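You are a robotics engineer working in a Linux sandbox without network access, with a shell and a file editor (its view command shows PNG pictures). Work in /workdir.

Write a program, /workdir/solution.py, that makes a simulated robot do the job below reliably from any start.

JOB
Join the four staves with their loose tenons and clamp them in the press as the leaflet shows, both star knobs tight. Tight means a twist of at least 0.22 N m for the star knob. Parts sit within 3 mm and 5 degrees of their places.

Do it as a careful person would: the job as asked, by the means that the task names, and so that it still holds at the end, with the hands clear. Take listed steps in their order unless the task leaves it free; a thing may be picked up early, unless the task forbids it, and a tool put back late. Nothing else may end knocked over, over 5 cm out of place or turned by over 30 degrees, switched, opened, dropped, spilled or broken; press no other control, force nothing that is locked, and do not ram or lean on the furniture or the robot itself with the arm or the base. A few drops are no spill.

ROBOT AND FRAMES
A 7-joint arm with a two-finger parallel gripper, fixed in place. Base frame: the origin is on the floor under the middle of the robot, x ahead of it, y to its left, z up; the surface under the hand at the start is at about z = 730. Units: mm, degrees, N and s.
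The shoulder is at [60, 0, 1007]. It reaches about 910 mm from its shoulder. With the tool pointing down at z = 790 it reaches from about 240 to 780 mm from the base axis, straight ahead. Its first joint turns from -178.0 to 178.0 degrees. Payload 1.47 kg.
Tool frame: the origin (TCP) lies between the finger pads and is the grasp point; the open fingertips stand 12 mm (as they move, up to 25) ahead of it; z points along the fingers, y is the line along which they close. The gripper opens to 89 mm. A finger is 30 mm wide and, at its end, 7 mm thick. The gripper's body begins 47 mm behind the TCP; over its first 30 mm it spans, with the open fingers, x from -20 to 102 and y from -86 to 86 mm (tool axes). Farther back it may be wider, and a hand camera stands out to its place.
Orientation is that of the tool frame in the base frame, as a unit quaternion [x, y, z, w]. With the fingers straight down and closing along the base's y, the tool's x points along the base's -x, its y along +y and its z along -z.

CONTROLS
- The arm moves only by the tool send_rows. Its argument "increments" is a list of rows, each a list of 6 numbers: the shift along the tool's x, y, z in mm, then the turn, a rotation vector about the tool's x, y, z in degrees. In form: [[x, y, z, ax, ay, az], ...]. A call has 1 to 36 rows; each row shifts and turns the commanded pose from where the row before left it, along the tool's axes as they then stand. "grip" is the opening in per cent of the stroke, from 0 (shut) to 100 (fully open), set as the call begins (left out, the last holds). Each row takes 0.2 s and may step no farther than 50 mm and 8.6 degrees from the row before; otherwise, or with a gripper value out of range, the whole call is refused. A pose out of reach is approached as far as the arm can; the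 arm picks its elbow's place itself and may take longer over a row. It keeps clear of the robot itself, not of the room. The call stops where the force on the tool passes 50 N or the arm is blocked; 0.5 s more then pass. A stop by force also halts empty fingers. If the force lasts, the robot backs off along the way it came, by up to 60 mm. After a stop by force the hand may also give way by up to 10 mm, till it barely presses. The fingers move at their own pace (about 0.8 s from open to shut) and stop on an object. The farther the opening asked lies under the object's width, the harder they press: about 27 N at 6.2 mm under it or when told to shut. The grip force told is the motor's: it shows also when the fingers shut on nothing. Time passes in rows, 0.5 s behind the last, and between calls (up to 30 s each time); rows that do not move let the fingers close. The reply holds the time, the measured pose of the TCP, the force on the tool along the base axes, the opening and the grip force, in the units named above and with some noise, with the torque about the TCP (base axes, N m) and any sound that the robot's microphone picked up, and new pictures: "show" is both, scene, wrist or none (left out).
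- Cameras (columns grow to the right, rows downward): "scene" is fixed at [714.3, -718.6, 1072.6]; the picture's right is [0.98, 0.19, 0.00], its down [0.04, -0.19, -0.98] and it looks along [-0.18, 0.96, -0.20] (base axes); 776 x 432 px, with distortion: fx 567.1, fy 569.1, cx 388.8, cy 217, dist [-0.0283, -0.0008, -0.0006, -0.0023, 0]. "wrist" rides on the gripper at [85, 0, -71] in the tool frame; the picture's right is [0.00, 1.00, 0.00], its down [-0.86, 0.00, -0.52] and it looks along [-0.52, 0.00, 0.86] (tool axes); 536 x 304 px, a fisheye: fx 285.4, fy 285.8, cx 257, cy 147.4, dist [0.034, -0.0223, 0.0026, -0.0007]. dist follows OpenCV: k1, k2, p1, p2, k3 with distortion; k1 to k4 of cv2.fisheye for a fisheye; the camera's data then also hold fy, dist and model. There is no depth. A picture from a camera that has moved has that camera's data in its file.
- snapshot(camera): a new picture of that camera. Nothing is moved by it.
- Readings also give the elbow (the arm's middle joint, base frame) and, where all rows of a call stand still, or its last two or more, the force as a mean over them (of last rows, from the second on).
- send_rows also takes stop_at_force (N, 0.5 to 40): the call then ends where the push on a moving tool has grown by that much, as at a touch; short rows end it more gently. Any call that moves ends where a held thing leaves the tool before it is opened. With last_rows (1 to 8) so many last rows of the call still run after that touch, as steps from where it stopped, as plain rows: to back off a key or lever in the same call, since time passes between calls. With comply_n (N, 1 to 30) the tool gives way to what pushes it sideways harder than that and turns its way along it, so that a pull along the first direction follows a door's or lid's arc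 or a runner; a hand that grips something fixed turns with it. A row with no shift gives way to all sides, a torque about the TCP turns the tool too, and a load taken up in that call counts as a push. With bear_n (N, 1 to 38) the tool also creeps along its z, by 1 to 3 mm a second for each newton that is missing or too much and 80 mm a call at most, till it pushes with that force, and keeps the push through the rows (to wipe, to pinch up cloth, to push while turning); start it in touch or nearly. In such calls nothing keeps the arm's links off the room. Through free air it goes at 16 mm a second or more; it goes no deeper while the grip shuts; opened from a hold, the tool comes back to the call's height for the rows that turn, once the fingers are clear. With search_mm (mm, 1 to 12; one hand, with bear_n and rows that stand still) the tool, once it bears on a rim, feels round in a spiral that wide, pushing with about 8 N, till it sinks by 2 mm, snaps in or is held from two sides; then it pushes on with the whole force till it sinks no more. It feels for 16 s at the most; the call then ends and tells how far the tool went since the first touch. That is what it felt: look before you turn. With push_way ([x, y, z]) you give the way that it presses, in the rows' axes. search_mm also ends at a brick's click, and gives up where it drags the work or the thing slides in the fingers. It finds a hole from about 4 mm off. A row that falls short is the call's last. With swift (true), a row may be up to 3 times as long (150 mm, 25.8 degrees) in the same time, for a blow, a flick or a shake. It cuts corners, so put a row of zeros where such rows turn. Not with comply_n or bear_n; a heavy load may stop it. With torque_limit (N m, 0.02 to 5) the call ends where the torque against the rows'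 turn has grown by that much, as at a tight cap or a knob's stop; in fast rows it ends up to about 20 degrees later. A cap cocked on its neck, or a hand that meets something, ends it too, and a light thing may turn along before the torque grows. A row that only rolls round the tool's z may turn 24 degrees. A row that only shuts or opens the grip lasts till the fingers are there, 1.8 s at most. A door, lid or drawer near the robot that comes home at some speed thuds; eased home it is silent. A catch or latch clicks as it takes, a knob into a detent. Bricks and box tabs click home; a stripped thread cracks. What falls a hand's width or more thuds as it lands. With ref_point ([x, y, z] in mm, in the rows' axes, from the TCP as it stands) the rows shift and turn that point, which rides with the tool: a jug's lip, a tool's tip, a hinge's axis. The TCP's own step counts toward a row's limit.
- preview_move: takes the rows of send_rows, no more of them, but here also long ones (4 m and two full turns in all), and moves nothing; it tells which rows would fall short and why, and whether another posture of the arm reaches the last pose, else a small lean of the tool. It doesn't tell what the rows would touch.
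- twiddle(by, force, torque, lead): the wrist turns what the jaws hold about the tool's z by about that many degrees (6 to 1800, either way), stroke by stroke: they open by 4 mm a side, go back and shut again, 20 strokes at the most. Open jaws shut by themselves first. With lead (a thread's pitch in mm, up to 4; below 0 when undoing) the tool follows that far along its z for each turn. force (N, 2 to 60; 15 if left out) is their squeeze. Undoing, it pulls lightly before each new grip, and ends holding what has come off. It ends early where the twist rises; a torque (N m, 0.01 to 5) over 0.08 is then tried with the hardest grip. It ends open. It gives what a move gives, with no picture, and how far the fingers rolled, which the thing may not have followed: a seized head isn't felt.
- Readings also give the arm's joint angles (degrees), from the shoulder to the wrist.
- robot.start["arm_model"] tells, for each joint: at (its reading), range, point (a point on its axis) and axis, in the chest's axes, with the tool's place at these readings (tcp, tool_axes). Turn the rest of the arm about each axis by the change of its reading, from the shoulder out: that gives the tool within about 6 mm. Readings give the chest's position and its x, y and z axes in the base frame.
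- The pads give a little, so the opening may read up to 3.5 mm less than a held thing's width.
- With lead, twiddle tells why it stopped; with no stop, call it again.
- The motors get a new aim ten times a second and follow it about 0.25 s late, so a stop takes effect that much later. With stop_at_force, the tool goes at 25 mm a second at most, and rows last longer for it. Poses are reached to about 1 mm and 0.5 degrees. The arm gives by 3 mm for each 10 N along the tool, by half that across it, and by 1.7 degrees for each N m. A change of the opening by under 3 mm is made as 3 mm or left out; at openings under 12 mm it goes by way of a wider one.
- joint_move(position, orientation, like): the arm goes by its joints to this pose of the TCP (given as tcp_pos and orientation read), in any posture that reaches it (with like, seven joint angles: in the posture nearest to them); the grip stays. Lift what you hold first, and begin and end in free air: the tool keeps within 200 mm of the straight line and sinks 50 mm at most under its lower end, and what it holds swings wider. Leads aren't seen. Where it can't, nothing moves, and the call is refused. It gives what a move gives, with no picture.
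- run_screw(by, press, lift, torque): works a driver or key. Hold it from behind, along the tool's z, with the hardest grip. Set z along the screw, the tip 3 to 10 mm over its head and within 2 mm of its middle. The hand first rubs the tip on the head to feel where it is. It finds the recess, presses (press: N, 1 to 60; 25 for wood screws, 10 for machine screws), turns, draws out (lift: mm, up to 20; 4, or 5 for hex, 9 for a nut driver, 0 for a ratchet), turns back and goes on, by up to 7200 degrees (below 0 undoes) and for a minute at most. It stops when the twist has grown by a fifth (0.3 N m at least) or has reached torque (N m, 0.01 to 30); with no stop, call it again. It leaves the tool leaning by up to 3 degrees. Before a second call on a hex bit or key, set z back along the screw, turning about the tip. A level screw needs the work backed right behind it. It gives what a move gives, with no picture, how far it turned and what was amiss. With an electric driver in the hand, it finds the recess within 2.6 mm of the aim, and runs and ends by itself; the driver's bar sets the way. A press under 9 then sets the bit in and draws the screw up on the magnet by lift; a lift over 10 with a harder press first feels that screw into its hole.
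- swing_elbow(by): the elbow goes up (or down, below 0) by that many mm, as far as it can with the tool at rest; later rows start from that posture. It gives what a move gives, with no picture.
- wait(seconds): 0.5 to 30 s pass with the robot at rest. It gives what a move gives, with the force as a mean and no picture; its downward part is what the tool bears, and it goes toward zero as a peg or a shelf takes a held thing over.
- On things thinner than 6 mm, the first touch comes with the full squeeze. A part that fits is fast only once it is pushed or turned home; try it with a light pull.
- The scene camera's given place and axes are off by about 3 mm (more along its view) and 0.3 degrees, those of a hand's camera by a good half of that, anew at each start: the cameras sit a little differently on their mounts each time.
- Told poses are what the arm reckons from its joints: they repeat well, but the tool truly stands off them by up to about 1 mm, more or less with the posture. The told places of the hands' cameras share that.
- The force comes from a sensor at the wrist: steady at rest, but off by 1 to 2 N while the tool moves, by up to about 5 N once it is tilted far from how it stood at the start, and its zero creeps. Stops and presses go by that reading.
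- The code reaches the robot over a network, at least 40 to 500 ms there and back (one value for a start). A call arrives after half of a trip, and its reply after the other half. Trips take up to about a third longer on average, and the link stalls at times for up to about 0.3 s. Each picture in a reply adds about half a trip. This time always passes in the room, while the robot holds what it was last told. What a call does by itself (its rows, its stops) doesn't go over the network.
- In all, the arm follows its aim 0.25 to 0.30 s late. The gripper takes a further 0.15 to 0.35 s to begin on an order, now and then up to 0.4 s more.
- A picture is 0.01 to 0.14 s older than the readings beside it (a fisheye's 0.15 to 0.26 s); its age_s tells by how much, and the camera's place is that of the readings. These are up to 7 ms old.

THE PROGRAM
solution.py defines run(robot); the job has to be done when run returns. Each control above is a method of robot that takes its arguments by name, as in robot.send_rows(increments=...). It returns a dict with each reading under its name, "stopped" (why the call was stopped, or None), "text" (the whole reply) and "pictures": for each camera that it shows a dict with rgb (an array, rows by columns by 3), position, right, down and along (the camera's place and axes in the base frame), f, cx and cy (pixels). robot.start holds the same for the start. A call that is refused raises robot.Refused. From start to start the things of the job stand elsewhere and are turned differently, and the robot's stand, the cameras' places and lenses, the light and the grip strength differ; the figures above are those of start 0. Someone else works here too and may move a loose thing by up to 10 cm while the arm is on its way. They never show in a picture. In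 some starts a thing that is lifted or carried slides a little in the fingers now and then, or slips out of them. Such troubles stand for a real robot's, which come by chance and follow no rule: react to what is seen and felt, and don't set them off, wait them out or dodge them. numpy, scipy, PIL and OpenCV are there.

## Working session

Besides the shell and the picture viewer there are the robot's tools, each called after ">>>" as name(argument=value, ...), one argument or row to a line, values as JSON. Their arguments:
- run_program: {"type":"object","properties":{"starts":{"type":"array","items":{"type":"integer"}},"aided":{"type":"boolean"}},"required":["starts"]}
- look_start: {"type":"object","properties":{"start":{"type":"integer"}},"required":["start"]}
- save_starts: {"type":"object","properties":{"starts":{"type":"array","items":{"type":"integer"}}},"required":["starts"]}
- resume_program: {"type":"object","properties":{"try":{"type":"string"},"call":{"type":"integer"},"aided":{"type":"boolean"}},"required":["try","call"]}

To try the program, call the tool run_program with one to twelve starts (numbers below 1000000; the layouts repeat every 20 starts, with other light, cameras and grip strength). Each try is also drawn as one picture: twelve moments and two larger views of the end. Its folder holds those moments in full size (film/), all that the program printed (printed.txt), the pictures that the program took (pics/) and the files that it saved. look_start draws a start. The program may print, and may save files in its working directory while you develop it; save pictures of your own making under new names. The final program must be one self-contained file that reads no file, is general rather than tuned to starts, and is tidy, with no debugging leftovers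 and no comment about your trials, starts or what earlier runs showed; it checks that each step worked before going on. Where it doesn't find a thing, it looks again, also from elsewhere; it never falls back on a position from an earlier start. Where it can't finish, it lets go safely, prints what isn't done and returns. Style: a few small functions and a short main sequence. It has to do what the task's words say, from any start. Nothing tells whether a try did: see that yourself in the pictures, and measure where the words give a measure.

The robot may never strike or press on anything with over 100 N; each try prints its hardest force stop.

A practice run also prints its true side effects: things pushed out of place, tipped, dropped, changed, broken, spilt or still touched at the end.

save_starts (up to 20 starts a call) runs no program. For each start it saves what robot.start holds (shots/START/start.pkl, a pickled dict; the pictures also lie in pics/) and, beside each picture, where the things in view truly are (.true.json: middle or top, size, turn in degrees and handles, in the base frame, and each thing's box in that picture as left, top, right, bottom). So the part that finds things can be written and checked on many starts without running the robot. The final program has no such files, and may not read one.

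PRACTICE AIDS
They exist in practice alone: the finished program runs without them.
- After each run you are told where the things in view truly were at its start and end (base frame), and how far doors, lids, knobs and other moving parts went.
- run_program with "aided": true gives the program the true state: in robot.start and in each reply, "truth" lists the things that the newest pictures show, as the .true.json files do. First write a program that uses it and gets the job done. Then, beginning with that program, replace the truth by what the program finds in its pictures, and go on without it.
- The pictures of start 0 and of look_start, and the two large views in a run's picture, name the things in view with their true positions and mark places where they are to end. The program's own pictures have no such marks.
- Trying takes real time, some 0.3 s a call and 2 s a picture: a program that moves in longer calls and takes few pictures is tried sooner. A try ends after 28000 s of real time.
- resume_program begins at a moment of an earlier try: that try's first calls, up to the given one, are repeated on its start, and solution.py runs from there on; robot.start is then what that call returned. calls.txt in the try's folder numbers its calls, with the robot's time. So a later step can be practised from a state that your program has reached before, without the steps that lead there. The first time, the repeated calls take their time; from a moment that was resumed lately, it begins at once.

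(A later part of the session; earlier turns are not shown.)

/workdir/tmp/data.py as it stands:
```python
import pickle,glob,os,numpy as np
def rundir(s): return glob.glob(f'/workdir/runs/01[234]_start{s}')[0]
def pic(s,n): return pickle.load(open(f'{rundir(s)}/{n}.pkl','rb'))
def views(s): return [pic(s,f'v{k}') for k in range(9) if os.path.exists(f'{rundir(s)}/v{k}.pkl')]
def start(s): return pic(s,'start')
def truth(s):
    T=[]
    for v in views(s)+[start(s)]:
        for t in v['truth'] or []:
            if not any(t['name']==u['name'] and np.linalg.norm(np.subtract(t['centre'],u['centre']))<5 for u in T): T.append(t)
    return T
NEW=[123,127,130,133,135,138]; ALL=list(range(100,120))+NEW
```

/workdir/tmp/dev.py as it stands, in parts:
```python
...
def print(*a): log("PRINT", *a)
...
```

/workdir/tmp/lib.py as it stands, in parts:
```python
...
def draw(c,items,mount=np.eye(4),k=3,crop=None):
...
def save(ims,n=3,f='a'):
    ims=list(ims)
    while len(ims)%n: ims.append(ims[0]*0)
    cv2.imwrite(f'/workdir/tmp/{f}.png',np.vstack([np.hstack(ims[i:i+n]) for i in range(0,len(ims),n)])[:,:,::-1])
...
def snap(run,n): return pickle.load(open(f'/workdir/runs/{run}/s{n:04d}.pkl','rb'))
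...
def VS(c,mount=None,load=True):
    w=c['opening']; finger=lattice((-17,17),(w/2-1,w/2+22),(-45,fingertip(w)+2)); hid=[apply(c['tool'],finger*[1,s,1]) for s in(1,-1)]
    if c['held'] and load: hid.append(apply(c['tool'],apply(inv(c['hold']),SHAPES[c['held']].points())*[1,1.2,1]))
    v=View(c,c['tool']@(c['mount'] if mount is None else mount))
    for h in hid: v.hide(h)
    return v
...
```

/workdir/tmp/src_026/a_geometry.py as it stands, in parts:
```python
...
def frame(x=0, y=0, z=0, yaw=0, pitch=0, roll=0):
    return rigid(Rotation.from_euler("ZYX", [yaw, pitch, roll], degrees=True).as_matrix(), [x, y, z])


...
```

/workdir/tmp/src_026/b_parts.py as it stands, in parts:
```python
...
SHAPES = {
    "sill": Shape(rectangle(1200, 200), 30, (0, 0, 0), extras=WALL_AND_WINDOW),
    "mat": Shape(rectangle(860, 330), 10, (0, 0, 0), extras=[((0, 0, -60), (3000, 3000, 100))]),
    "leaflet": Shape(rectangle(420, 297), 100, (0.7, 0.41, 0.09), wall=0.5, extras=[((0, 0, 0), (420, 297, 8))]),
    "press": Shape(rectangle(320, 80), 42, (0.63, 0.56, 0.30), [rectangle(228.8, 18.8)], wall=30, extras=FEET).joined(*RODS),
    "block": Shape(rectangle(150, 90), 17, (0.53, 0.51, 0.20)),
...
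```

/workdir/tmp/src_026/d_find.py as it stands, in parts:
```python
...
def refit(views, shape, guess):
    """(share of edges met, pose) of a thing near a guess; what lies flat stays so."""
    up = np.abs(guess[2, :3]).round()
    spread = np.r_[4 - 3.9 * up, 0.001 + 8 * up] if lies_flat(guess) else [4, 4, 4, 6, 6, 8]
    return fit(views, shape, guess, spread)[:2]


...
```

```bash
cd /workdir; sed -n 690,712p runs/026_start443/log.txt | cut -c1-200; echo; sed -n 530,582p runs/026_start458/log.txt | cut -c1-200; ls runs/026_start443 | head -20; cat tmp/dev*.py | head -120
```

```text
  527 join  t1039 [441.1, 384.8, 1050.5] e[ 1.3 -1.3  0.5] F[-1.5, 0.0, 0.2] M[0.0, -0.22, 0.01] op20.0 J3 -1.1 J7 43.8 
  528 send8 {'grip': np.float64(44.943820224719104)} t1042 [439.6, 386.5, 867.9] e[-0.2  0.4 -0.1] F[-1.4, 0.0, 0.3] M[-0.01, -0.2, 0.0] op40.0 J3 -0.1 J7 44.2 
  529 wait  t1043 [439.7, 386.4, 867.9] e[-0.1  0.3 -0.1] F[-1.4, -0.1, 0.0] M[0.01, -0.2, 0.0] op40.0 J3 -0.1 J7 44.2  mean force: [-1.34, -0.09, 0.16]
  530 snap
refit: maple met 0.74 [478.5 387.2 775.1] y1.0 t0.0 moved [-1.3  0.4  0.   0. ] T[480.0, 387.0, 757.0] y1.0 t0 d(local)[ 1.5 -0.3 -1.1] (0.0s)
  531 send4  t1045 [438.0, 386.9, 807.7] e[-0.5  0.4 -0.3] F[-1.5, 0.2, 0.0] M[-0.04, -0.2, 0.01] op40.0 J3 0.1 J7 44.7  mean force: [-1.18, 0.36, -0.21]
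  532 send8 {'stop_at_force': 8} t1047 [438.8, 386.6, 778.0] e[0.3 0.1 0. ] F[-1.4, 0.4, 0.5] M[-0.07, -0.19, 0.0] op40.0 J3 0.1 J7 44.6 
  533 send1 {'grip': 0.0} t1049 [438.7, 386.5, 778.0] e[ 0.2 -0.   0. ] F[-1.6, 0.2, 0.3] M[-0.04, -0.17, 0.01] op18.0 J3 0.1 J7 44.7  mean force: [-1.44, 0.17, 0.48]
  534 send4  t1050 [439.2, 386.2, 797.8] e[ 0.5 -0.3 -0.2] F[-1.6, 0.0, -0.9] M[-0.01, -0.19, -0.01] op18.0 J3 0.2 J7 44.5 
  535 send12  t1053 [439.6, 386.3, 1063.3] e[0.4 0.1 1.1] F[-1.4, 0.3, -0.6] M[-0.06, -0.16, 0.0] op18.0 J3 1.4 J7 44.7 
DROP carry maple 0.28
  536 join  t1054 [458.3, 331.0, 1064.0] e[0.3 0.1 0.7] F[-1.2, 0.4, -0.2] M[-0.08, -0.14, 0.0] op18.0 J3 -0.7 J7 38.6 
  537 send2  t1055 [458.3, 330.7, 1064.2] e[ 0.  -0.3  0.2] F[-1.4, 0.3, -0.4] M[-0.07, -0.16, -0.01] op18.0 J3 -1.2 J7 34.7 
  538 send7 {'grip': 35.95505617977528} t1057 [464.4, 339.9, 1104.4] e[-0.8  0.4  0.2] F[-1.5, 0.1, 0.3] M[-0.02, -0.22, -0.01] op32.4 J3 -0.8 J7 35.7  heard: thud
  539 send1 {'grip': 0.0} t1059 [465.0, 339.0, 1104.3] e[-0.2 -0.5  0.1] F[-1.5, -0.1, 0.4] M[-0.01, -0.2, -0.02] op0.0 J3 -0.9 J7 35.6  mean force: [-1.46, 0.05, 0.16]
PRINT the maple slipped out of the fingers
  540 send1 {'grip': 15.730337078651685} t1060 [464.7, 339.7, 1104.5] e[-0.3  0.7  0.2] F[-1.4, 0.2, 0.0] M[-0.04, -0.2, -0.02] op14.0 J3 -0.8 J7 35.6  mean force: [-1.43, 0.2, 0.12]
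> locate maple @call 540
  541 join  t1064 [479.2, 371.8, 1053.5] e[-0.1  0.5 -0.7] F[-1.5, 0.3, 0.1] M[-0.06, -0.2, -0.05] op14.0 J3 3.3 J7 -105.4 
  542 wait  t1065 [479.1, 371.8, 1054.0] e[-0.2  0.5 -0.2] F[-1.6, 0.3, 0.3] M[-0.08, -0.23, -0.05] op14.0 J3 3.2 J7 -105.4  mean force: [-1.59, 0.27, 0.26]
  543 snap
  544 join  t1066 [557.8, 256.4, 1054.6] e[-0.3  0.4  0.4] F[-1.5, 0.5, 0.4] M[-0.1, -0.23, -0.06] op14.0 J3 2.1 J7 -105.3 
  545 wait  t1068 [558.0, 256.1, 1054.7] e[-0.1  0.1  0.5] F[-1.6, 0.4, 0.6] M[-0.1, -0.22, -0.07] op14.0 J3 2.0 J7 -105.3  mean force: [-1.5, 0.55, 0.41]

  393 send8 {'grip': np.float64(44.943820224719104)} t763 [306.0, 606.7, 868.0] e[-0.1  0.   0.2] F[0.6, -0.5, -0.5] M[0.08, 0.11, -0.01] op40.0 J3 0.9 J7 -64.0 
  394 wait  t764 [306.0, 606.7, 868.0] e[-0.1  0.   0.2] F[0.7, -0.5, -0.5] M[0.08, 0.12, 0.0] op40.0 J3 0.9 J7 -64.0  mean force: [0.61, -0.52, -0.56]
  395 snap
refit: cherry met 0.82 [306.1 606.4 774.9] y132.1 t0.0 moved [-0.3  0.2  0.  -0.1] T[307.0, 607.0, 758.0] y132.0 t0 d(local)[-0.1 -1.1  1.1] (0.0s)
  396 send4  t766 [306.5, 606.4, 808.1] e[0.4 0.  0.3] F[0.4, -0.3, -0.8] M[0.05, 0.09, -0.01] op40.0 J3 -0.6 J7 -64.7  mean force: [0.53, -0.2, -1.13]
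  397 send7 {'stop_at_force': 8} t768 [306.6, 605.8, 777.8] e[ 0.5 -0.6 -0. ] F[0.7, -0.5, -0.5] M[0.08, 0.12, 0.0] op40.0 J3 -0.3 J7 -64.6 
  398 send1 {'grip': 0.0} t769 [306.6, 605.9, 778.0] e[ 0.5 -0.5  0.2] F[0.7, -0.3, -0.5] M[0.08, 0.13, 0.02] op18.0 J3 -0.3 J7 -64.6  mean force: [0.66, -0.53, -0.47]
  399 send4  t771 [306.5, 605.3, 797.8] e[-0.1 -0.6 -0.2] F[0.4, -0.3, -1.3] M[0.05, 0.08, -0.01] op18.0 J3 -0.1 J7 -64.5 
  400 send12  t774 [298.9, 586.4, 1064.5] e[-0.1 -0.4  0.3] F[0.9, -0.5, -1.5] M[0.08, 0.17, -0.01] op18.0 J3 2.4 J7 -63.7 
DROP carry cherry 0.3
  401 join  t776 [350.4, 504.0, 1064.5] e[-0.1  0.7  0. ] F[0.5, -0.4, -1.7] M[0.07, 0.09, -0.01] op18.0 J3 1.7 J7 -71.8 
  402 send2  t778 [349.7, 504.0, 1064.4] e[-0.7  0.  -0.1] F[1.0, -0.4, -1.4] M[0.07, 0.17, 0.0] op18.0 J3 2.5 J7 -74.3 
  403 send7 {'grip': 35.95505617977528} t780 [351.3, 516.2, 1103.9] e[-0.4  0.1 -0.5] F[0.9, -0.1, -0.6] M[0.02, 0.17, 0.0] op32.4 J3 3.1 J7 -72.6  heard: thud
  404 send1 {'grip': 0.0} t781 [351.3, 516.1, 1104.0] e[-0.4  0.  -0.4] F[1.0, -0.1, -0.7] M[0.03, 0.17, 0.0] op0.0 J3 3.1 J7 -72.6  mean force: [0.95, -0.08, -0.62]
PRINT the cherry slipped out of the fingers
  405 send1 {'grip': 15.730337078651685} t782 [351.4, 516.1, 1104.0] e[0.1 0.  0. ] F[1.0, -0.1, -0.6] M[0.03, 0.17, 0.0] op14.0 J3 3.1 J7 -72.6  mean force: [0.96, -0.08, -0.62]
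> locate cherry @call 405
  406 join  t784 [314.7, 535.8, 1053.7] e[-0.4  0.5 -0.5] F[1.3, 0.0, -0.8] M[0.03, 0.25, 0.03] op14.0 J3 3.1 J7 -103.0 
  407 wait  t785 [314.8, 535.8, 1053.9] e[-0.3  0.5 -0.3] F[1.4, 0.0, -0.7] M[0.03, 0.24, 0.04] op14.0 J3 3.1 J7 -103.0  mean force: [1.33, 0.02, -0.72]
  408 snap
  409 join  t786 [433.0, 460.9, 1053.8] e[-0.2  0.1 -0.4] F[1.6, -0.9, -0.4] M[0.13, 0.25, 0.01] op14.0 J3 -0.8 J7 -104.0 
  410 wait  t788 [432.8, 461.1, 1053.9] e[-0.4  0.3 -0.3] F[1.3, 0.0, -0.3] M[0.01, 0.2, 0.06] op14.0 J3 -0.8 J7 -104.0  mean force: [1.24, -0.07, -0.27]
  411 snap
refit: cherry met 0.23 [ 350.9  516.5 1103.3] y131.9 t7.8 moved [-0.2 -0.   2.3  0.9] T[340.0, 525.0, 756.0] y146.0 t91 d(local)[ -32.7   10.5 -327.8] (0.0s)
find: cherry met 0.89 [329.4 510.7 754.8] y-33.8 t93.1 T[340.0, 525.0, 756.0] y146.0 t91 d(local)[0.9 0.2 0.2] (1.7s)
  412 join  t792 [262.9, 355.2, 1054.4] e[ 1.  -0.4  0.2] F[1.3, -0.2, -0.5] M[0.05, 0.23, 0.04] op14.0 J3 2.4 J7 -112.6 
  413 wait  t794 [262.8, 355.3, 1054.4] e[ 0.9 -0.3  0.2] F[1.3, -0.2, -0.6] M[0.04, 0.22, 0.04] op14.0 J3 2.5 J7 -112.6  mean force: [1.31, -0.2, -0.58]
  414 snap
  415 join  t796 [377.9, 520.2, 1054.3] e[-0.3 -0.2  0.1] F[1.2, 0.1, -0.6] M[0.02, 0.21, 0.06] op14.0 J3 3.0 J7 -101.7 
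  416 wait  t798 [378.1, 520.1, 1054.2] e[-0.1 -0.3  0. ] F[1.2, 0.0, -0.6] M[0.03, 0.22, 0.04] op14.0 J3 3.0 J7 -101.7  mean force: [1.31, 0.01, -0.61]
  417 snap
darkness_of_holes: -0.02 (0.0s)
darkness_of_holes: -0.03 (0.0s)
easiest_grasp: None (0.1s)
easiest_grasp: None (0.1s)
easiest_grasp: cost 11.2 face [ 0.  1. -0.] lean 45 at [ 6.5  0.  10.7] open 58 (0.6s)
  418 join  t804 [332.5, 528.8, 1054.0] e[-0.1 -0.1  0.8] F[0.4, -0.8, -0.5] M[0.06, 0.02, 0.05] op14.0 J3 -1.7 J7 115.0 
  419 send8 {'grip': np.float64(65.1685393258427)} t807 [332.9, 528.2, 864.7] e[ 0.3 -0.7 -0.4] F[0.3, -0.9, -0.4] M[0.07, 0.02, 0.07] op57.6 J3 -1.4 J7 130.7 
  420 wait  t808 [332.8, 528.3, 865.2] e[ 0.2 -0.6  0.1] F[0.2, -0.9, -0.3] M[0.08, 0.01, 0.08] op57.6 J3 -1.4 J7 130.7  mean force: [0.24, -0.82, -0.22]
  421 snap
refit: cherry met 0.85 [328.8 509.8 755.2] y-33.8 t93.0 moved [-0.   0.5  1.  -0.2] T[340.0, 525.0, 756.0] y146.0 t91 d(local)[ 0.9 -0.3 -0.9] (0.0s)
  422 send4  t810 [332.2, 527.9, 805.7] e[ 0.2 -0.1  0.2] F[-0.1, -0.8, -0.4] M[0.06, -0.02, 0.08] op57.6 J3 -1.6 J7 134.6  mean force: [0.18, -0.59, -0.72]
  423 send8 {'stop_at_force': 8} t812 [332.1, 527.6, 775.6] e[ 0.1 -0.4  0.1] F[-0.1, -0.6, -0.3] M[0.05, -0.02, 0.07] op57.6 J3 -1.9 J7 136.4 
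  424 send1 {'grip': 0.0} t814 [332.0, 527.6, 775.6] e[-0.  -0.4  0.1] F[0.0, -0.6, -0.3] M[0.05, -0.01, 0.07] op36.4 J3 -1.9 J7 136.4  mean force: [-0.09, -0.62, -0.36]
  425 send4  t816 [332.2, 527.3, 794.8] e[ 0.2 -0.3 -0.8] F[0.2, -0.7, -1.1] M[0.06, 0.02, 0.05] op36.4 J3 -1.8 J7 135.2 
  426 send12  t817 [332.0, 526.0, 863.6] e[  -0.2   -1.3 -195.8] F[0.1, -0.6, -0.8] M[0.03, -0.04, 0.05] op0.0 J3 -1.7 J7 130.7 stopped in row 4: the held thing left the tool; the commanded pose is no
PRINT the cherry slipped out of the fingers
  427 send1 {'grip': 15.730337078651685} t819 [331.7, 526.0, 863.7] e[-0.3  0.   0.1] F[0.0, -0.7, -0.2] M[0.06, 0.0, 0.07] op14.0 J3 -1.7 J7 130.9  mean force: [0.02, -0.78, -0.23]
  428 send8  t821 [331.5, 526.2, 1053.3] e[-0.2  0.2  0. ] F[0.2, -0.7, -0.5] M[0.05, 0.0, 0.05] op14.0 J3 -2.4 J7 115.1 
> locate cherry @call 428
  429 join  t826 [292.4, 526.7, 1054.8] e[-0.4 -0.5  0.6] F[1.4, 0.1, -0.4] M[0.0, 0.24, 0.05] op14.0 J3 2.6 J7 -104.2 
  430 wait  t827 [292.5, 526.6, 1054.6] e[-0.3 -0.6  0.4] F[1.4, 0.1, -0.5] M[0.01, 0.24, 0.05] op14.0 J3 2.6 J7 -104.1  mean force: [1.47, 0.06, -0.47]
  431 snap
calls.txt
film
film.png
log.txt
pics
printed.txt
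s0003.pkl
s0006.pkl
s0009.pkl
s0012.pkl
s0015.pkl
s0018.pkl
s0021.pkl
s0024.pkl
s0027.pkl
s0030.pkl
s0033.pkl
s0036.pkl
s0039.pkl
s0042.pkl


# ================================================================ DEV ONLY
import pickle, time, traceback, builtins
np.set_printoptions(precision=1, suppress=True, linewidth=200)
_LOG = open("log.txt", "w")
_NAME = {'walnut stave':'walnut','maple stave':'maple','cherry stave':'cherry','beech stave':'beech','clamp bar':'bar','nylon spacer':'spacer','star knob':'knob','panel press':'press','tenon block':'block','loose tenon':'tenon'}
class _S: arm = None; things = None; n = 0; truth = None; call = 0; t = 0; depth = 0
def log(*a): builtins.print(*a, file=_LOG, flush=True)
def print(*a): log("PRINT", *a)
def _p(pose): return f"{pose[:3,3]} y{heading(pose[:,0]):.1f} t{tilt(pose):.1f}"
def _true(name, pose):
    c = apply(pose, np.array([0, 0, -SHAPES[name].height / 2]))
    ts = [t for t in _S.truth or [] if _NAME.get(t['name']) == name]
    if not ts: return "T-"
    t = min(ts, key=lambda t: norm(c - t['centre']))
    return f"T{t['centre']} y{t['yaw']} t{t['tilt']} d(local){pose[:3,:3].T @ (t['centre'] - c)}"
class _Proxy:
    def __init__(s, robot): s._r = robot; s.start = robot.start; s.Refused = robot.Refused; pickle.dump(robot.start, open("start.pkl", "wb"))
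    def __getattr__(s, name):
        def call(**k):
            _S.call += 1
            try: o = getattr(s._r, name)(**k)
            except Exception as e: log(_S.call, name, "EXC", e); raise
            if o.get("truth") is not None: _S.truth = o["truth"]
            if name == "snapshot":
                a = _S.arm; pic = dict(o["pictures"][k["camera"]]); pic.update(tool=a.pose, opening=a.opening, truth=o.get("truth"), mount=a.mount, hold=a.hold if a.part else None, held=a.part and a.part.name, tcp=a.pose[:3,3], R=a.pose[:3,:3])
                pickle.dump(pic, open(f"s{_S.call:04d}.pkl", "wb")); log(f"  {_S.call} snap", *([a.part.name, _true(a.part.name, a.pose @ inv(a.hold))] if a.part else []))
            else:
                ex = [l for l in o['text'].split('\n') if l and l.split(':')[0] not in ('time','tcp_pos','orientation','ft_force','moment','opening','finger_force','joint angles','elbow','chest position','chest axes',"joints allow a turn about the tool's z of", "stopped")]
                opts = {x: y for x, y in k.items() if x not in ('increments', 'position', 'orientation', 'like', 'seconds', 'push_way')}
                err = np.array(o['tcp_pos']) - _S.arm.aim[:3, 3] if _S.arm else ''
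                if name != "wait" or ex: log(f"  {_S.call} {name[:4]}{len(k.get('increments', '')) or ''} {opts or ''} t{o['time']:.0f} {o['tcp_pos']} e{err} F{o['ft_force']} M{o['moment']} op{o['opening']} J3 {o['joint angles'][2]} J7 {o['joint angles'][6]}", o['stopped'] or '', *ex)
            return o
        return call
def _wrap(name, say):
    f = globals()[name]
    def g(*a, **k):
        t0 = time.process_time()
        r = f(*a, **k); s = say(r, *a, **k)
        if s: log(f"{name}: {s} ({time.process_time()-t0:.1f}s)")
        return r
    globals()[name] = g
def _enter(name, say):
    f = globals()[name]
    def g(*a, **k):
        log(f"> {name} {say(*a, **k)} @call {_S.call}"); return f(*a, **k)
    globals()[name] = g
_shape_name = lambda shape: next(n for n, s in SHAPES.items() if s.colour is shape.colour)
_find0 = find
def find(*a, **k):
    _S.depth += 1
    try: return _find0(*a, **k)
    finally: _S.depth -= 1
_wrap("find", lambda r, views, name, *a: f"{name} " + ("None" if r[1] is None else f"met {r[0]:.2f} " + _p(r[1]) + " " + _true(name, r[1])))
_wrap("refit", lambda r, views, shape, guess: not _S.depth and f"{_shape_name(shape)} met {r[0]:.2f} {_p(r[1])} moved {to_row(inv(guess) @ r[1])[[0,1,2,5]]} {_true(_shape_name(shape), r[1])}")
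_wrap("easiest_grasp", lambda r, arm, part, *a: "None" if r is None else f"cost {r.cost:.1f} face {r.face[:3,2].round()} lean {180-tilt(r.hold):.0f} at {r.hold[:3,3]} open {r.opening:.0f}")
_wrap("calibrate", lambda r, arm, press: f"{to_row(r).round(2).tolist()} {_p(press.pose)} {_true('press', press.pose)}")
_wrap("darkness_of_holes", lambda r, *a: abs(r) < 0.1 and f"{r:.2f}")
_enter("locate", lambda arm, things, thing: thing.name)
_enter("seat", lambda arm, goal, depth: f"{arm.part.name} tool goal {(goal @ arm.hold)[:3,3]}")
_wrap("touch", lambda r, arm, tool, *a, **k: f"{r:.1f} off {to_row(inv(tool) @ arm.pose)[[0,1,5]]}")
_enter("set_aside", lambda *a: "")
_persevere0 = persevere
def persevere(arm, things, task, *a):
    log(f"==== {task.__name__} {a} @call {_S.call}")
    pickle.dump((arm.mount, [(t.name, t.pose, things.index(t.base) if t.base else None) for t in things]), open(f"state{_S.call:04d}.pkl", "wb"))
    return _persevere0(arm, things, task, *a)
_init0 = Arm.__init__
def _init(s, robot): _init0(s, robot); _S.arm = s
Arm.__init__ = _init
_run0 = run
def run(robot):
    try: _run0(_Proxy(robot)); log("END")
    except Exception as e: log(traceback.format_exc()); builtins.print("CRASH", _S.call, repr(e))
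```

View /workdir/runs/026_start443/film.png

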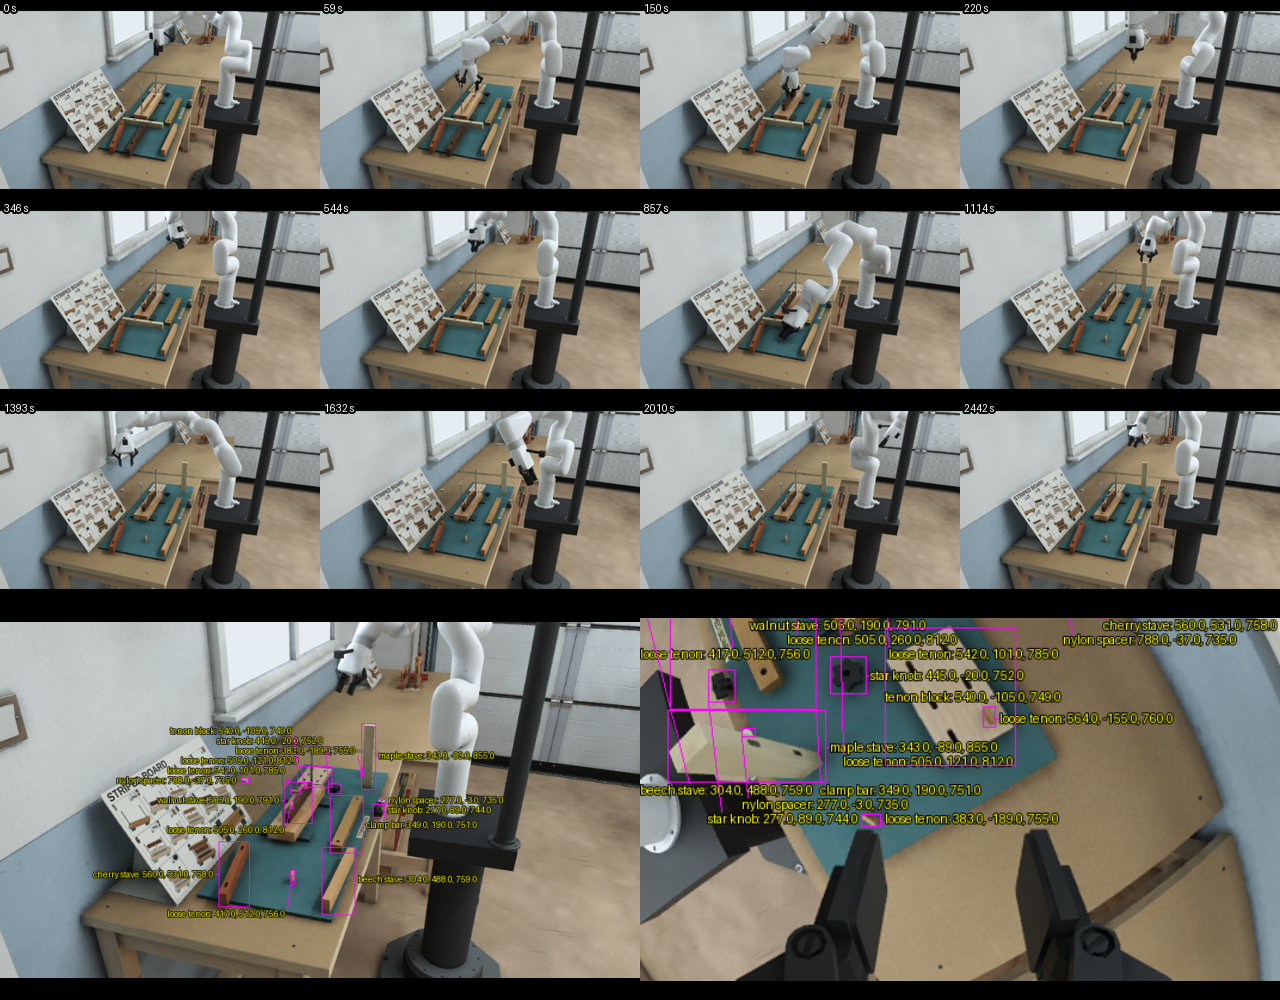

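```bash
cd /workdir; sed -n 712,730p runs/026_start443/log.txt | grep -v "wait\|snap" | cut -c1-200; echo; sed -n 582,600p runs/026_start458/log.txt | grep -v "wait\|snap" | cut -c1-200; grep "^find" runs/026_start458/log.txt | tail -30 | head -12 | cut -c1-170; sed -n 800,810p runs/026_start458/log.txt | cut -c1-250; ls runs/026_start458/film
```

```text
refit: maple met 0.15 [ 505.2  339.8 1100.3] y1.7 t7.1 moved [ 0.5 -0.7  0.1  0. ] T[467.0, 376.0, 761.0] y10.0 t90 d(local)[ -31.2   -4.4 -324.9] (0.0s)
find: maple met 0.82 [469.7 359.7 759.8] y10.1 t99.7 T[467.0, 376.0, 761.0] y10.0 t90 d(local)[ 0.  -1.6  0.5] (3.4s)
  547 join  t1072 [506.8, 166.5, 1054.6] e[-0.6  0.   0.4] F[-1.6, 0.5, 0.3] M[-0.12, -0.21, -0.07] op14.0 J3 -1.7 J7 -109.9 
  550 join  t1076 [443.3, 474.5, 1054.0] e[ 1.3 -1.1 -0.2] F[-1.7, 0.6, 0.5] M[-0.12, -0.26, -0.02] op14.0 J3 2.7 J7 -102.0 
darkness_of_holes: -0.00 (0.0s)
darkness_of_holes: -0.04 (0.0s)
easiest_grasp: None (0.1s)
easiest_grasp: None (0.2s)
easiest_grasp: cost 15.6 face [ 0.  1. -0.] lean 45 at [46.6  0.  10.8] open 56 (1.0s)
  553 join  t1084 [423.8, 365.4, 1054.6] e[-0.2  0.2 -0. ] F[-0.7, -0.2, 0.2] M[-0.01, -0.03, 0.01] op14.0 J3 2.5 J7 69.1 
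  554 send8 {'grip': np.float64(62.92134831460674)} t1086 [424.3, 364.9, 876.6] e[ 0.3 -0.3 -0.2] F[-0.9, 0.2, -0.1] M[-0.06, -0.07, -0.04] op55.6 J3 7.2 J7 118.7 

  432 join  t830 [411.1, 457.1, 1053.8] e[-1.6  1.3 -0.4] F[1.4, 0.1, -0.5] M[0.01, 0.23, 0.07] op14.0 J3 -1.7 J7 -105.3 
refit: cherry met 0.75 [333.2 515.9 756.7] y-32.2 t91.6 moved [ 0.4  1.  -7.6 -1.5] T[344.0, 531.0, 756.0] y148.0 t91 d(local)[ 1.1 -1.2 -0.5] (0.0s)
  435 join  t834 [270.3, 357.6, 1054.3] e[ 1.2 -0.3  0.1] F[1.5, 0.1, -0.7] M[0.02, 0.26, 0.07] op14.0 J3 0.8 J7 -112.1 
  438 join  t838 [375.3, 522.1, 1054.6] e[-0.2  0.   0.4] F[1.3, 0.0, -0.3] M[0.02, 0.21, 0.05] op14.0 J3 4.5 J7 -101.6 
darkness_of_holes: -0.02 (0.0s)
darkness_of_holes: -0.04 (0.0s)
easiest_grasp: None (0.1s)
easiest_grasp: None (0.2s)
easiest_grasp: cost 11.2 face [ 0.  1. -0.] lean 45 at [ 6.5  0.  10.7] open 58 (1.0s)
  441 join  t846 [337.3, 533.8, 1054.2] e[ 0.7 -0.6  0.9] F[0.2, -0.5, -0.3] M[0.05, 0.02, 0.03] op14.0 J3 -2.6 J7 111.3 
  442 send8 {'grip': np.float64(65.1685393258427)} t848 [336.9, 534.4, 866.2] e[ 0.3  0.  -0.5] F[0.0, -0.6, -1.0] M[0.02, -0.06, 0.06] op57.6 J3 -0.1 J7 127.8 
find: cherry met 0.21 [182.2 577.9 747.9] y-35.2 t90.0 T[290.0, 534.0, 854.0] y88.0 t90 d(local)[113.4 106.1  -8.2] (4.0s)
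find: cherry met 0.23 [175.2 579.9 747.9] y-33.7 t90.0 T[290.0, 534.0, 854.0] y88.0 t90 d(local)[121.  106.1  -7.6] (9.4s)
find: cherry met 0.19 [300.9 503.6 747.9] y-29.7 t90.0 T[290.0, 534.0, 854.0] y88.0 t90 d(local)[-24.5 106.1  -3.1] (14.2s)
find: cherry met 0.18 [222.2 606.5 774.9] y-46.9 t0.0 T[290.0, 534.0, 854.0] y88.0 t90 d(local)[99.3  0.1 97.1] (12.4s)
find: cherry met 0.13 [318.2 516.6 774.9] y-26.4 t0.0 T[290.0, 534.0, 854.0] y88.0 t90 d(local)[-32.9   3.   97.1] (11.9s)
find: cherry met 0.33 [376.1 452.7 787.4] y-38.4 t89.6 T[290.0, 534.0, 854.0] y88.0 t90 d(local)[-110.2   78.8    8.4] (6.3s)
find: cherry met 0.23 [211.3 586.2 774.9] y-31.4 t0.0 T[290.0, 534.0, 854.0] y47.0 t90 d(local)[94.4 -3.5 97.1] (4.2s)
find: cherry met 0.34 [367.5 459.2 811.6] y-43.9 t19.6 T[290.0, 534.0, 854.0] y47.0 t90 d(local)[-87.3   0.9  94.1] (11.8s)
find: cherry met 0.10 [317.7 515.3 774.9] y-26.4 t0.0 T[290.0, 534.0, 854.0] y47.0 t90 d(local)[-33.1   4.4  97.1] (7.3s)
find: cherry met 0.43 [380.6 456.8 756.5] y-42.2 t91.2 T[290.0, 534.0, 854.0] y47.0 t90 d(local)[-110.4  107.2   19.5] (5.8s)
find: cherry met 0.13 [256.1 541.5 747.9] y-26.9 t90.0 T[290.0, 534.0, 854.0] y47.0 t90 d(local)[ 33.6 106.1   9.4] (8.0s)
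find: cherry met 0.22 [397.8 481.  747.9] y-18.3 t90.0 T[290.0, 534.0, 854.0] y47.0 t90 d(local)[-119.   106.1    1.6] (10.9s)
  624 wait  t1183 [437.0, 479.1, 1054.0] e[ 0.2 -0.6 -0.2] F[0.8, -0.3, -0.5] M[0.07, 0.16, 0.0] op49.6 J3 4.3 J7 -101.3  mean force: [0.85, -0.27, -0.45]
  625 snap
darkness_of_holes: -0.07 (0.0s)
easiest_grasp: None (0.1s)
easiest_grasp: None (0.2s)
easiest_grasp: cost 13.4 face [ 0. -1.  0.] lean 45 at [26.5  0.  10.7] open 58 (0.9s)
  626 join  t1190 [364.9, 484.2, 1051.9] e[-0.2 -0.3 -0.5] F[-0.2, -0.9, -0.7] M[0.05, -0.04, 0.09] op49.6 J3 -1.7 J7 114.7 
  627 send5 {'grip': np.float64(65.1685393258427)} t1192 [367.7, 496.4, 948.5] e[ 2.6 11.9 54.5] F[-1.5, -0.4, -0.2] M[0.05, -0.14, 0.12] op57.6 J3 0.4 J7 123.2 stopped in row 5: the force on the tool passed its limit at 69 N (the readings are from a
PRINT the hand was held up on its way
  628 send8  t1194 [364.1, 498.0, 1055.3] e[-3.6  1.6  1.5] F[-0.3, -1.0, -0.7] M[0.07, -0.06, 0.1] op57.6 J3 -0.7 J7 115.5  stops so far: 1, the hardest at 69 N
  629 send2  t1195 [367.2, 497.1, 1054.0] e[-0.5  0.7  0.2] F[-0.3, -1.0, -0.2] M[0.1, -0.01, 0.09] op57.6 J3 -0.2 J7 114.2  stops so far: 1, the hardest at 69 N
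00_0s.png
01_49s.png
02_118s.png
03_198s.png
04_277s.png
05_404s.png
06_557s.png
07_774s.png
08_1033s.png
09_1294s.png
10_1530s.png
11_1736s.png
```

```bash
cd /workdir; sed -n 730,775p runs/026_start443/log.txt | grep -v "wait\|snap$" | sed -e 's/ e\[[^]]*\]//' -e 's/ M\[[^]]*\]//' | cut -c1-190; echo; sed -n 600,642p runs/026_start458/log.txt | grep -v "wait\|snap$" | sed -e 's/ e\[[^]]*\]//' -e 's/ M\[[^]]*\]//'| cut -c1-190
```

```text
refit: maple met 0.62 [467.7 359.3 762. ] y9.9 t99.9 moved [-2.2  1.9 -0.3  0.1] T[467.0, 376.0, 761.0] y10.0 t90 d(local)[ 2.2 -3.6  0.8] (0.0s)
  557 send4  t1089 [422.3, 364.7, 819.1] F[-0.9, 0.2, 0.4] op55.6 J3 7.5 J7 139.9  mean force: [-0.88, 0.33, -0.15]
  558 send7 {'stop_at_force': 8} t1092 [422.0, 364.6, 789.2] F[-0.7, 0.3, 0.4] op55.6 J3 8.7 J7 148.3 
  559 send1 {'grip': 0.0} t1094 [422.3, 364.7, 790.6] F[-1.1, 0.4, 3.2] op35.2 J3 8.6 J7 148.0  mean force: [-0.98, 0.29, 2.19]
  560 send5  t1095 [422.4, 364.5, 811.0] F[-0.9, 0.1, -0.7] op34.4 J3 8.1 J7 142.0 
  561 send12  t1098 [422.9, 364.4, 1074.1] F[-0.9, 0.3, -0.8] op34.4 J3 2.5 J7 66.2 
> set_aside  @call 561
  562 send3  t1100 [423.6, 364.3, 1134.6] F[-1.0, 0.4, -0.4] op34.4 J3 2.3 J7 60.0 
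  563 join  t1103 [344.0, -114.1, 1185.4] F[-1.1, 0.5, -0.4] op34.4 J3 -0.9 J7 52.2 
  564 send9  t1105 [344.3, -113.2, 961.4] F[-1.0, 0.6, -0.3] op34.4 J3 -0.1 J7 35.5 
  565 send15 {'stop_at_force': 5} t1109 [344.7, -113.8, 907.9] F[-1.4, 0.7, -0.5] op34.4 J3 -0.1 J7 31.6 
  566 send10 {'stop_at_force': 2.5} t1111 [344.8, -113.9, 903.1] F[-1.2, 0.5, 0.6] op34.4 J3 -0.1 J7 31.2 stopped in row 6: the force on the tool changed by as much as was asked; the command
  567 send1 {'grip': 54.38202247191011} t1112 [344.7, -113.9, 903.1] F[-0.9, 0.7, 0.5] op48.4 J3 -0.1 J7 31.2  mean force: [-1.09, 0.67, 0.55]
  568 send5  t1114 [344.2, -131.0, 981.0] F[-1.3, 0.8, 0.1] op48.4 J3 -2.0 J7 35.8 
  569 send8  t1116 [344.4, -130.9, 1057.1] F[-1.2, 0.7, 0.3] op48.8 J3 -3.1 J7 41.2 
> locate maple @call 569
  570 join  t1120 [382.9, -69.2, 1054.0] F[-1.5, 0.4, 0.3] op48.4 J3 -0.9 J7 -114.1 
  573 join  t1123 [324.7, -196.4, 1053.9] F[-0.8, 0.6, 0.2] op48.8 J3 2.1 J7 -115.6 
refit: maple met 0.52 [326.2 -89.3 855.1] y-9.0 t90.0 moved [-0.  -3.2  1.1  0. ] T[343.0, -89.0, 855.0] y-87.0 t90 d(local)[ 0.1 -1.7  0.3] (0.0s)
find: maple met 0.29 [ 496.1 -144.2  792.2] y-88.4 t0.0 T[343.0, -89.0, 855.0] y-87.0 t90 d(local)[ -59.4 -151.5   79.8] (6.5s)
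  576 join  t1132 [383.8, -66.3, 1054.1] F[-1.3, 0.5, 0.3] op48.4 J3 0.1 J7 -114.5 
  579 join  t1135 [327.3, -194.1, 1054.1] F[-1.2, 0.7, 0.1] op48.4 J3 -2.5 J7 -113.6 
find: maple met 0.45 [485.  -64.7 781.8] y-87.4 t106.6 T[343.0, -89.0, 855.0] y-87.0 t90 d(local)[  9.4 112.7 132.4] (14.7s)
  582 join  t1153 [514.6, -327.6, 1053.7] F[-1.6, 0.6, 0.3] op48.4 J3 -0.7 J7 -105.8 
  585 join  t1156 [598.6, -152.2, 1053.8] F[-1.5, 0.5, 0.3] op48.4 J3 0.2 J7 -105.8 
  588 join  t1159 [618.9, 38.3, 1054.0] F[-1.8, 0.8, 0.1] op48.8 J3 -0.6 J7 -106.0 
  591 join  t1162 [570.8, 228.1, 1054.0] F[-2.0, 1.1, 0.6] op48.8 J3 -0.3 J7 -105.8 
  594 join  t1165 [463.0, 388.6, 1053.5] F[-2.1, 0.9, 0.2] op48.4 J3 2.1 J7 -105.6 

refit: cherry met 0.84 [333.3 516.4 756.4] y-32.0 t90.7 moved [-0.2 -0.3 -0.4  1.4] T[344.0, 531.0, 756.0] y148.0 t91 d(local)[ 1.4 -0.7 -0. ] (0.0s)
  445 send4  t851 [336.4, 535.5, 806.0] F[0.2, -0.5, -0.3] op57.6 J3 -0.8 J7 130.7  mean force: [0.21, -0.71, -0.69]
  446 send7 {'stop_at_force': 8} t854 [336.8, 535.1, 775.9] F[0.0, -0.7, -0.3] op57.6 J3 -1.0 J7 132.5 
  447 send1 {'grip': 0.0} t856 [336.7, 534.9, 775.9] F[-0.2, -0.9, -0.3] op36.4 J3 -1.0 J7 132.5  mean force: [-0.05, -0.78, -0.24]
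  448 send4  t857 [336.9, 534.5, 795.5] F[0.3, -0.9, -0.9] op36.4 J3 -1.0 J7 131.4 
  449 send12  t860 [336.8, 534.2, 1058.5] F[0.1, -0.8, -0.9] op36.0 J3 -1.9 J7 110.4 
> set_aside  @call 449
  450 send3  t862 [337.1, 533.8, 1117.4] F[-0.2, -0.9, -1.2] op36.0 J3 -3.3 J7 102.7 
451 joint_move EXC it found no way there; nothing moved
452 joint_move EXC it found no way there; nothing moved
453 joint_move EXC it found no way there; nothing moved
454 joint_move EXC it found no way there; nothing moved
455 joint_move EXC it found no way there; nothing moved
  456 join  t866 [336.3, 549.3, 1196.7] F[0.0, -1.1, -1.4] op36.0 J3 6.0 J7 -19.5 
  457 join  t870 [272.4, 517.0, 1145.6] F[0.6, -0.8, -1.4] op36.0 J3 1.2 J7 -132.2 
  458 send9  t872 [272.2, 517.2, 919.7] F[0.4, -0.9, -1.1] op36.0 J3 4.2 J7 -79.9 
  459 send15 {'stop_at_force': 5} t876 [272.8, 517.4, 865.8] F[0.7, -1.3, -1.3] op36.0 J3 4.3 J7 -62.2 
  460 send10 {'stop_at_force': 2.5} t878 [272.4, 517.7, 860.6] F[0.3, -0.8, -0.4] op36.0 J3 4.4 J7 -60.4 stopped in row 7: the force on the tool changed by as much as was asked; the commande
  461 send1 {'grip': 56.17977528089887} t879 [272.4, 517.7, 860.6] F[0.4, -0.6, -0.8] op49.6 J3 4.4 J7 -60.4  mean force: [0.37, -0.68, -0.73]
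  462 send5  t881 [259.0, 505.0, 938.2] F[0.3, -0.9, -0.8] op49.6 J3 5.8 J7 -84.9 
  463 send8  t883 [258.4, 504.6, 1057.4] F[0.3, -0.6, -0.7] op49.6 J3 5.2 J7 -118.8 
> locate cherry @call 463
  464 join  t886 [235.4, 557.4, 1054.5] F[1.1, -0.2, -0.7] op49.6 J3 -1.1 J7 -104.3 
  467 join  t888 [362.5, 499.8, 1053.9] F[1.2, -0.3, -0.4] op49.6 J3 2.3 J7 -104.2 
refit: cherry met 0.52 [276.4 547.  852.9] y-115.2 t90.0 moved [-0.  -4.1 -0.4  0. ] T[290.0, 534.0, 854.0] y88.0 t90 d(local)[-1.1 -0.4 -0.8] (0.0s)
find: cherry met 0.20 [177.1 585.3 747.9] y-36.0 t90.0 T[290.0, 534.0, 854.0] y88.0 t90 d(local)[121.5 106.1  -7. ] (2.9s)
  470 join  t894 [239.3, 559.5, 1054.3] F[1.1, 0.0, -0.1] op49.6 J3 -1.5 J7 -104.5 
  473 join  t897 [364.8, 503.8, 1054.8] F[1.1, 0.0, -0.5] op49.6 J3 2.1 J7 -103.7 
find: cherry met 0.22 [181.7 576.1 747.9] y-34.7 t90.0 T[290.0, 534.0, 854.0] y88.0 t90 d(local)[113.1 106.1  -8.9] (6.1s)
  476 join  t907 [350.2, 478.9, 1053.9] F[1.4, -0.2, -0.2] op49.6 J3 2.1 J7 -105.6 
  479 join  t910 [496.9, 350.7, 1053.4] F[1.5, -0.4, -0.7] op49.6 J3 1.4 J7 -105.7 
```

```bash
cd /workdir; grep -h "^refit: \(maple\|cherry\|walnut\|beech\|bar\) .* \(85[0-9]\|90[0-9]\)\.[0-9]*\] .* t90" runs/02[2-6]*/log.txt | cut -c1-75 | head -30; cat tmp/lib.py; cat tmp/p6.py
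```

```text
refit: beech met 0.73 [301.7 437.1 854.3] y-127.6 t90.0 moved [-0.   1.5  0
refit: beech met 0.44 [283.8 403.5 854.3] y-153.4 t90.0 moved [-0.   0.   0
refit: maple met 0.60 [359.1 135.1 854.2] y-178.7 t90.0 moved [-0.  -0.6 -0
refit: maple met 0.75 [329.8 151.9 854.2] y-176.8 t90.0 moved [-0.   0.4 -0
refit: walnut met 0.68 [ 357.6 -406.8  853.8] y-71.5 t90.0 moved [-0.  -1.8
refit: walnut met 0.68 [ 336.  -372.8  853.8] y-90.0 t90.0 moved [ 0.  -0.9
refit: cherry met 0.57 [527.  255.6 853.8] y10.5 t90.0 moved [ 0.   0.8 -0.
refit: cherry met 0.75 [527.  291.6 853.8] y14.4 t90.0 moved [ 0.   0.2 -0.
refit: maple met 0.52 [326.2 -89.3 855.1] y-9.0 t90.0 moved [-0.  -3.2  1.1
refit: maple met 0.50 [326.1 -88.8 855.1] y4.6 t90.0 moved [-0.  -3.7  1.2 
refit: maple met 0.50 [326.1 -89.  855.1] y44.5 t90.0 moved [-0.  -3.5  1.2
refit: maple met 0.40 [326.9 -89.1 855.1] y23.1 t90.0 moved [-0.  -3.4  0.4
refit: maple met 0.42 [327.  -89.  855.1] y31.7 t90.0 moved [-0.  -3.5  0.3
refit: maple met 0.49 [326.5 -88.7 855.1] y39.8 t90.0 moved [-0.  -3.8  0.9
refit: maple met 0.44 [326.8 -88.9 855.1] y86.9 t90.0 moved [ 0.  -3.6  0.5
refit: walnut met 0.66 [501.9 103.  854.7] y-87.9 t90.0 moved [-0.   4.   2
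refit: walnut met 0.49 [502.3 104.5 854.7] y-144.0 t90.0 moved [ 0.   0.  -
refit: cherry met 0.52 [276.4 547.  852.9] y-115.2 t90.0 moved [-0.  -4.1 -
refit: cherry met 0.54 [276.1 546.9 852.9] y103.7 t90.0 moved [-0.  -3.9 -0
refit: cherry met 0.10 [399.8 481.5 787.2] y-38.2 t91.0 moved [0.6 0.  1.3 
refit: cherry met 0.11 [399.1 481.  787.1] y-37.7 t90.7 moved [ 0.4  0.1  0
refit: cherry met 0.09 [399.1 480.4 786.8] y-38.1 t90.1 moved [ 0.7  0.4 -0
refit: cherry met 0.11 [399.3 481.2 787.1] y-38.6 t90.6 moved [0.5 0.  0.8 
import sys,glob; sys.path.insert(0,'/workdir/tmp')
from data import *
exec(''.join(open(f).read() for f in sorted(glob.glob('/workdir/src/[a-z]_*.py'))))
np.set_printoptions(precision=2,suppress=True,linewidth=200)
JOB=BOARD+CLAMP
NAME={'walnut stave':'walnut','maple stave':'maple','cherry stave':'cherry','beech stave':'beech','clamp bar':'bar','nylon spacer':'spacer','star knob':'knob','panel press':'press','tenon block':'block','loose tenon':'tenon','striped board parts board':'mat','striped board leaflet':'leaflet'}
def tpose(t):
    z=782 if t['name']=='panel press' else t['foot_top_z'][1]
    if t['tilt']>10: z=t['centre'][2]
    return frame(*t['centre'][:2],z,t['yaw'])
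def toolof(c): return rigid(c['R'],c['tcp'])
def fingers(c):
    w=c['opening']/2; g=np.array(list(product(np.linspace(-17,17,3),(-1,22),np.linspace(-45,15+max(0,(89-2*w)/4),5))))
    return [apply(toolof(c),(g+[0,w,0])*[1,s,1]) for s in(1,-1)]
def camof(c): return rigid(np.transpose([c[k] for k in('right','down','along')]),c['position'])
def OV(c,hid,mount):
    v=View(c,camof(c)@mount)
    for h in hid: v.hide(h)
    return v
def V(c): return OV(c,fingers(c),np.eye(4))
def draw(c,items,mount=np.eye(4),k=3,crop=None):
    v=OV(c,[],np.eye(4)); im=cv2.resize(c['rgb'],None,fx=k,fy=k,interpolation=cv2.INTER_CUBIC); im=(255*(im/255)**.7).astype(np.uint8)
    for shape,pose in items:
        M=inv(v.camera@mount if norm(mount[:3,3])<20 else c['tool']@mount)@pose; P,T,A,B=shape.edges.transpose(1,0,2); r=P-inv(M)[:3,3]; seen=np.minimum((r*A).sum(1),(r*B).sum(1))<0
        q=(v.pixels(apply(M,P[seen]))+.5)*k-.5
        for x,y in q: cv2.circle(im,(int(x*16),int(y*16)),16,(255,0,0),-1,cv2.LINE_AA,4)
    if crop:
        x,y=q.mean(0).astype(int); im=cv2.getRectSubPix(im,(crop,crop),(float(x),float(y)))
    return im
def save(ims,n=3,f='a'):
    ims=list(ims)
    while len(ims)%n: ims.append(ims[0]*0)
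    cv2.imwrite(f'/workdir/tmp/{f}.png',np.vstack([np.hstack(ims[i:i+n]) for i in range(0,len(ims),n)])[:,:,::-1])
_M={}
def mountof(s):
    if s not in _M:
        P0=tpose([t for t in truth(s) if t['name']=='panel press'][0])
        vs=[V(pic(s,n)) for n in('c00','c01','c02','c10','c11','c12')] if s in NEW else [V(c) for c in views(s)]
        _M[s]=fit(vs,SHAPES['press'],P0,[5,5,2,.01,.01,2,2,2,2,.2,.2,.2] if s in NEW else [.7,.7,.5,.01,.01,.1,2,2,2,.2,.2,.2],(8,6,4,3,2,2,2))[2]
    return _M[s]
def VM(s,c):
    v=V(c); v.camera=v.camera@mountof(s); return v
def snap(run,n): return pickle.load(open(f'/workdir/runs/{run}/s{n:04d}.pkl','rb'))
def snaps(run): return sorted(int(f[-8:-4]) for f in glob.glob(f'/workdir/runs/{run}/s[0-9]*.pkl'))
def state(run,n):
    k=max(int(f[-8:-4]) for f in glob.glob(f'/workdir/runs/{run}/state*.pkl') if int(f[-8:-4])<n)
    mount,L=pickle.load(open(f'/workdir/runs/{run}/state{k:04d}.pkl','rb')); th=[Thing(l[0],l[1]) for l in L]
    for t,l in zip(th,L): t.base=th[l[2]] if l[2] is not None else None
    return th
_RM={}
def runmount(run):
    if run not in _RM:
        ns=snaps(run); m=snap(run,ns[-1])['mount']
        if norm(m[:3,3])<20:
            P=named(state(run,130),'press').pose
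            cs=[c for c in(snap(run,n) for n in ns if n<60) if norm(apply(inv(P),c['tool'][:3,3])[:2]*[1,6])<40]
            m0=inv(cs[0]['tool'])@camof(cs[0])
            m=m0@fit([VS(c,m0) for c in cs],SHAPES['press'],P,[5,5,2,.01,.01,2,3,3,3,.3,.3,.3],(8,6,4,3,2,2,2))[2]
        _RM[run]=m
    return _RM[run]
def VS(c,mount=None,load=True):
    w=c['opening']; finger=lattice((-17,17),(w/2-1,w/2+22),(-45,fingertip(w)+2)); hid=[apply(c['tool'],finger*[1,s,1]) for s in(1,-1)]
    if c['held'] and load: hid.append(apply(c['tool'],apply(inv(c['hold']),SHAPES[c['held']].points())*[1,1.2,1]))
    v=View(c,c['tool']@(c['mount'] if mount is None else mount))
    for h in hid: v.hide(h)
    return v
def tr(c,name,pose):
    ts=[t for t in c['truth'] if NAME.get(t['name'])==name]
    if not ts: return None
    m=apply(pose,np.array([0,0,-SHAPES[name].height/2])); t=min(ts,key=lambda t:norm(m-t['centre']))
    d=pose[:3,:3].T@(t['centre']-m)
    if name=='press': d[2]-=93
    return np.r_[d,(t['yaw']-heading(pose[:,0])+90)%180-90]
from p1 import *
def setup(run,n):
    r=R(); r.start=pickle.load(open(f'/workdir/runs/{run}/start.pkl','rb')); arm=Arm(r)
    things=state(run,n); arm.walls=[Thing('sill',things[0].pose@SILL_FROM_MAT)]
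    return arm,things
def why(arm,things,part,lim=60):
    others=besides(things,part); out=[]
    for g in grasps(part.shape):
        hold=g.face@g.hold; tool=part.pose@hold
        if slants(part.pose,hold)[0]==np.inf: continue
        a=arm.solve(tool); P=apply(tool,hand_points(g.opening))
        if a is None: continue
        line=f'lean {180-tilt(g.hold):.0f} dir {heading(tool[:,2]):.0f} c{g.cost:.0f} s{slants(part.pose,hold)[0]} z{P[:,2].min():.0f} J4 {round(a[3])} J7 {round(a[6])} wall {room(P,arm.walls,1).min():.0f} things {room(P,others).min():.0f} c{crowding(arm,tool,hand_points(g.opening),others):.0f}'
        for w in way_up(arm,tool,np.zeros((0,3))): line+=f' | {apart(w,raised(tool,(w-tool)[2,3])):.0f} {crowding(arm,w,hand_points(g.opening),others):.0f}'
        out.append(line)
    print('\n'.join(out[:lim]))
if __name__=='__main__':
    arm,things=setup('019_start319',410); part=[t for t in things if t.name=='spacer']; part=max(part,key=lambda t:t.pose[0,3]); print(part.pose[:3,3],[(t.name,t.pose[:3,3]) for t in things if t.name in('block','knob','leaflet')])
    why(arm,things,part,30)
```

```bash
cd /workdir/tmp; cat > q1.py <<'E'
from lib import *
run='026_start443'; ims=[]
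for n in (572,575):
    c=snap(run,n); t=[t for t in c['truth'] if t['name']=='maple stave'][0]; print(t)
    best=None
    for yaw in range(0,360,10):
        P=frame(*t['centre'],yaw=yaw,pitch=90)@frame(z=17)
        m,p=refit([VS(snap(run,k)) for k in (572,575)],SHAPES['maple'],P)
        if best is None or m>best[0]: best=(m,p)
    print(best[0],best[1][:3,3])
    ims.append(draw(c,[(SHAPES['maple'],best[1])],c['mount'],k=1.5 if 0 else 2))
save(ims,1)
E
python q1.py
```

```text
{'name': 'maple stave', 'centre': [343.0, -89.0, 855.0], 'size': [228.0, 18.0, 34.0], 'yaw': -87.0, 'tilt': 90, 'foot_top_z': [740.0, 969.0]}
0.6926052641476138 [359.55 -89.   855.  ]
{'name': 'maple stave', 'centre': [343.0, -89.0, 855.0], 'size': [228.0, 18.0, 34.0], 'yaw': -87.0, 'tilt': 90, 'foot_top_z': [740.0, 969.0]}
0.6926052641476138 [359.55 -89.   855.  ]
```

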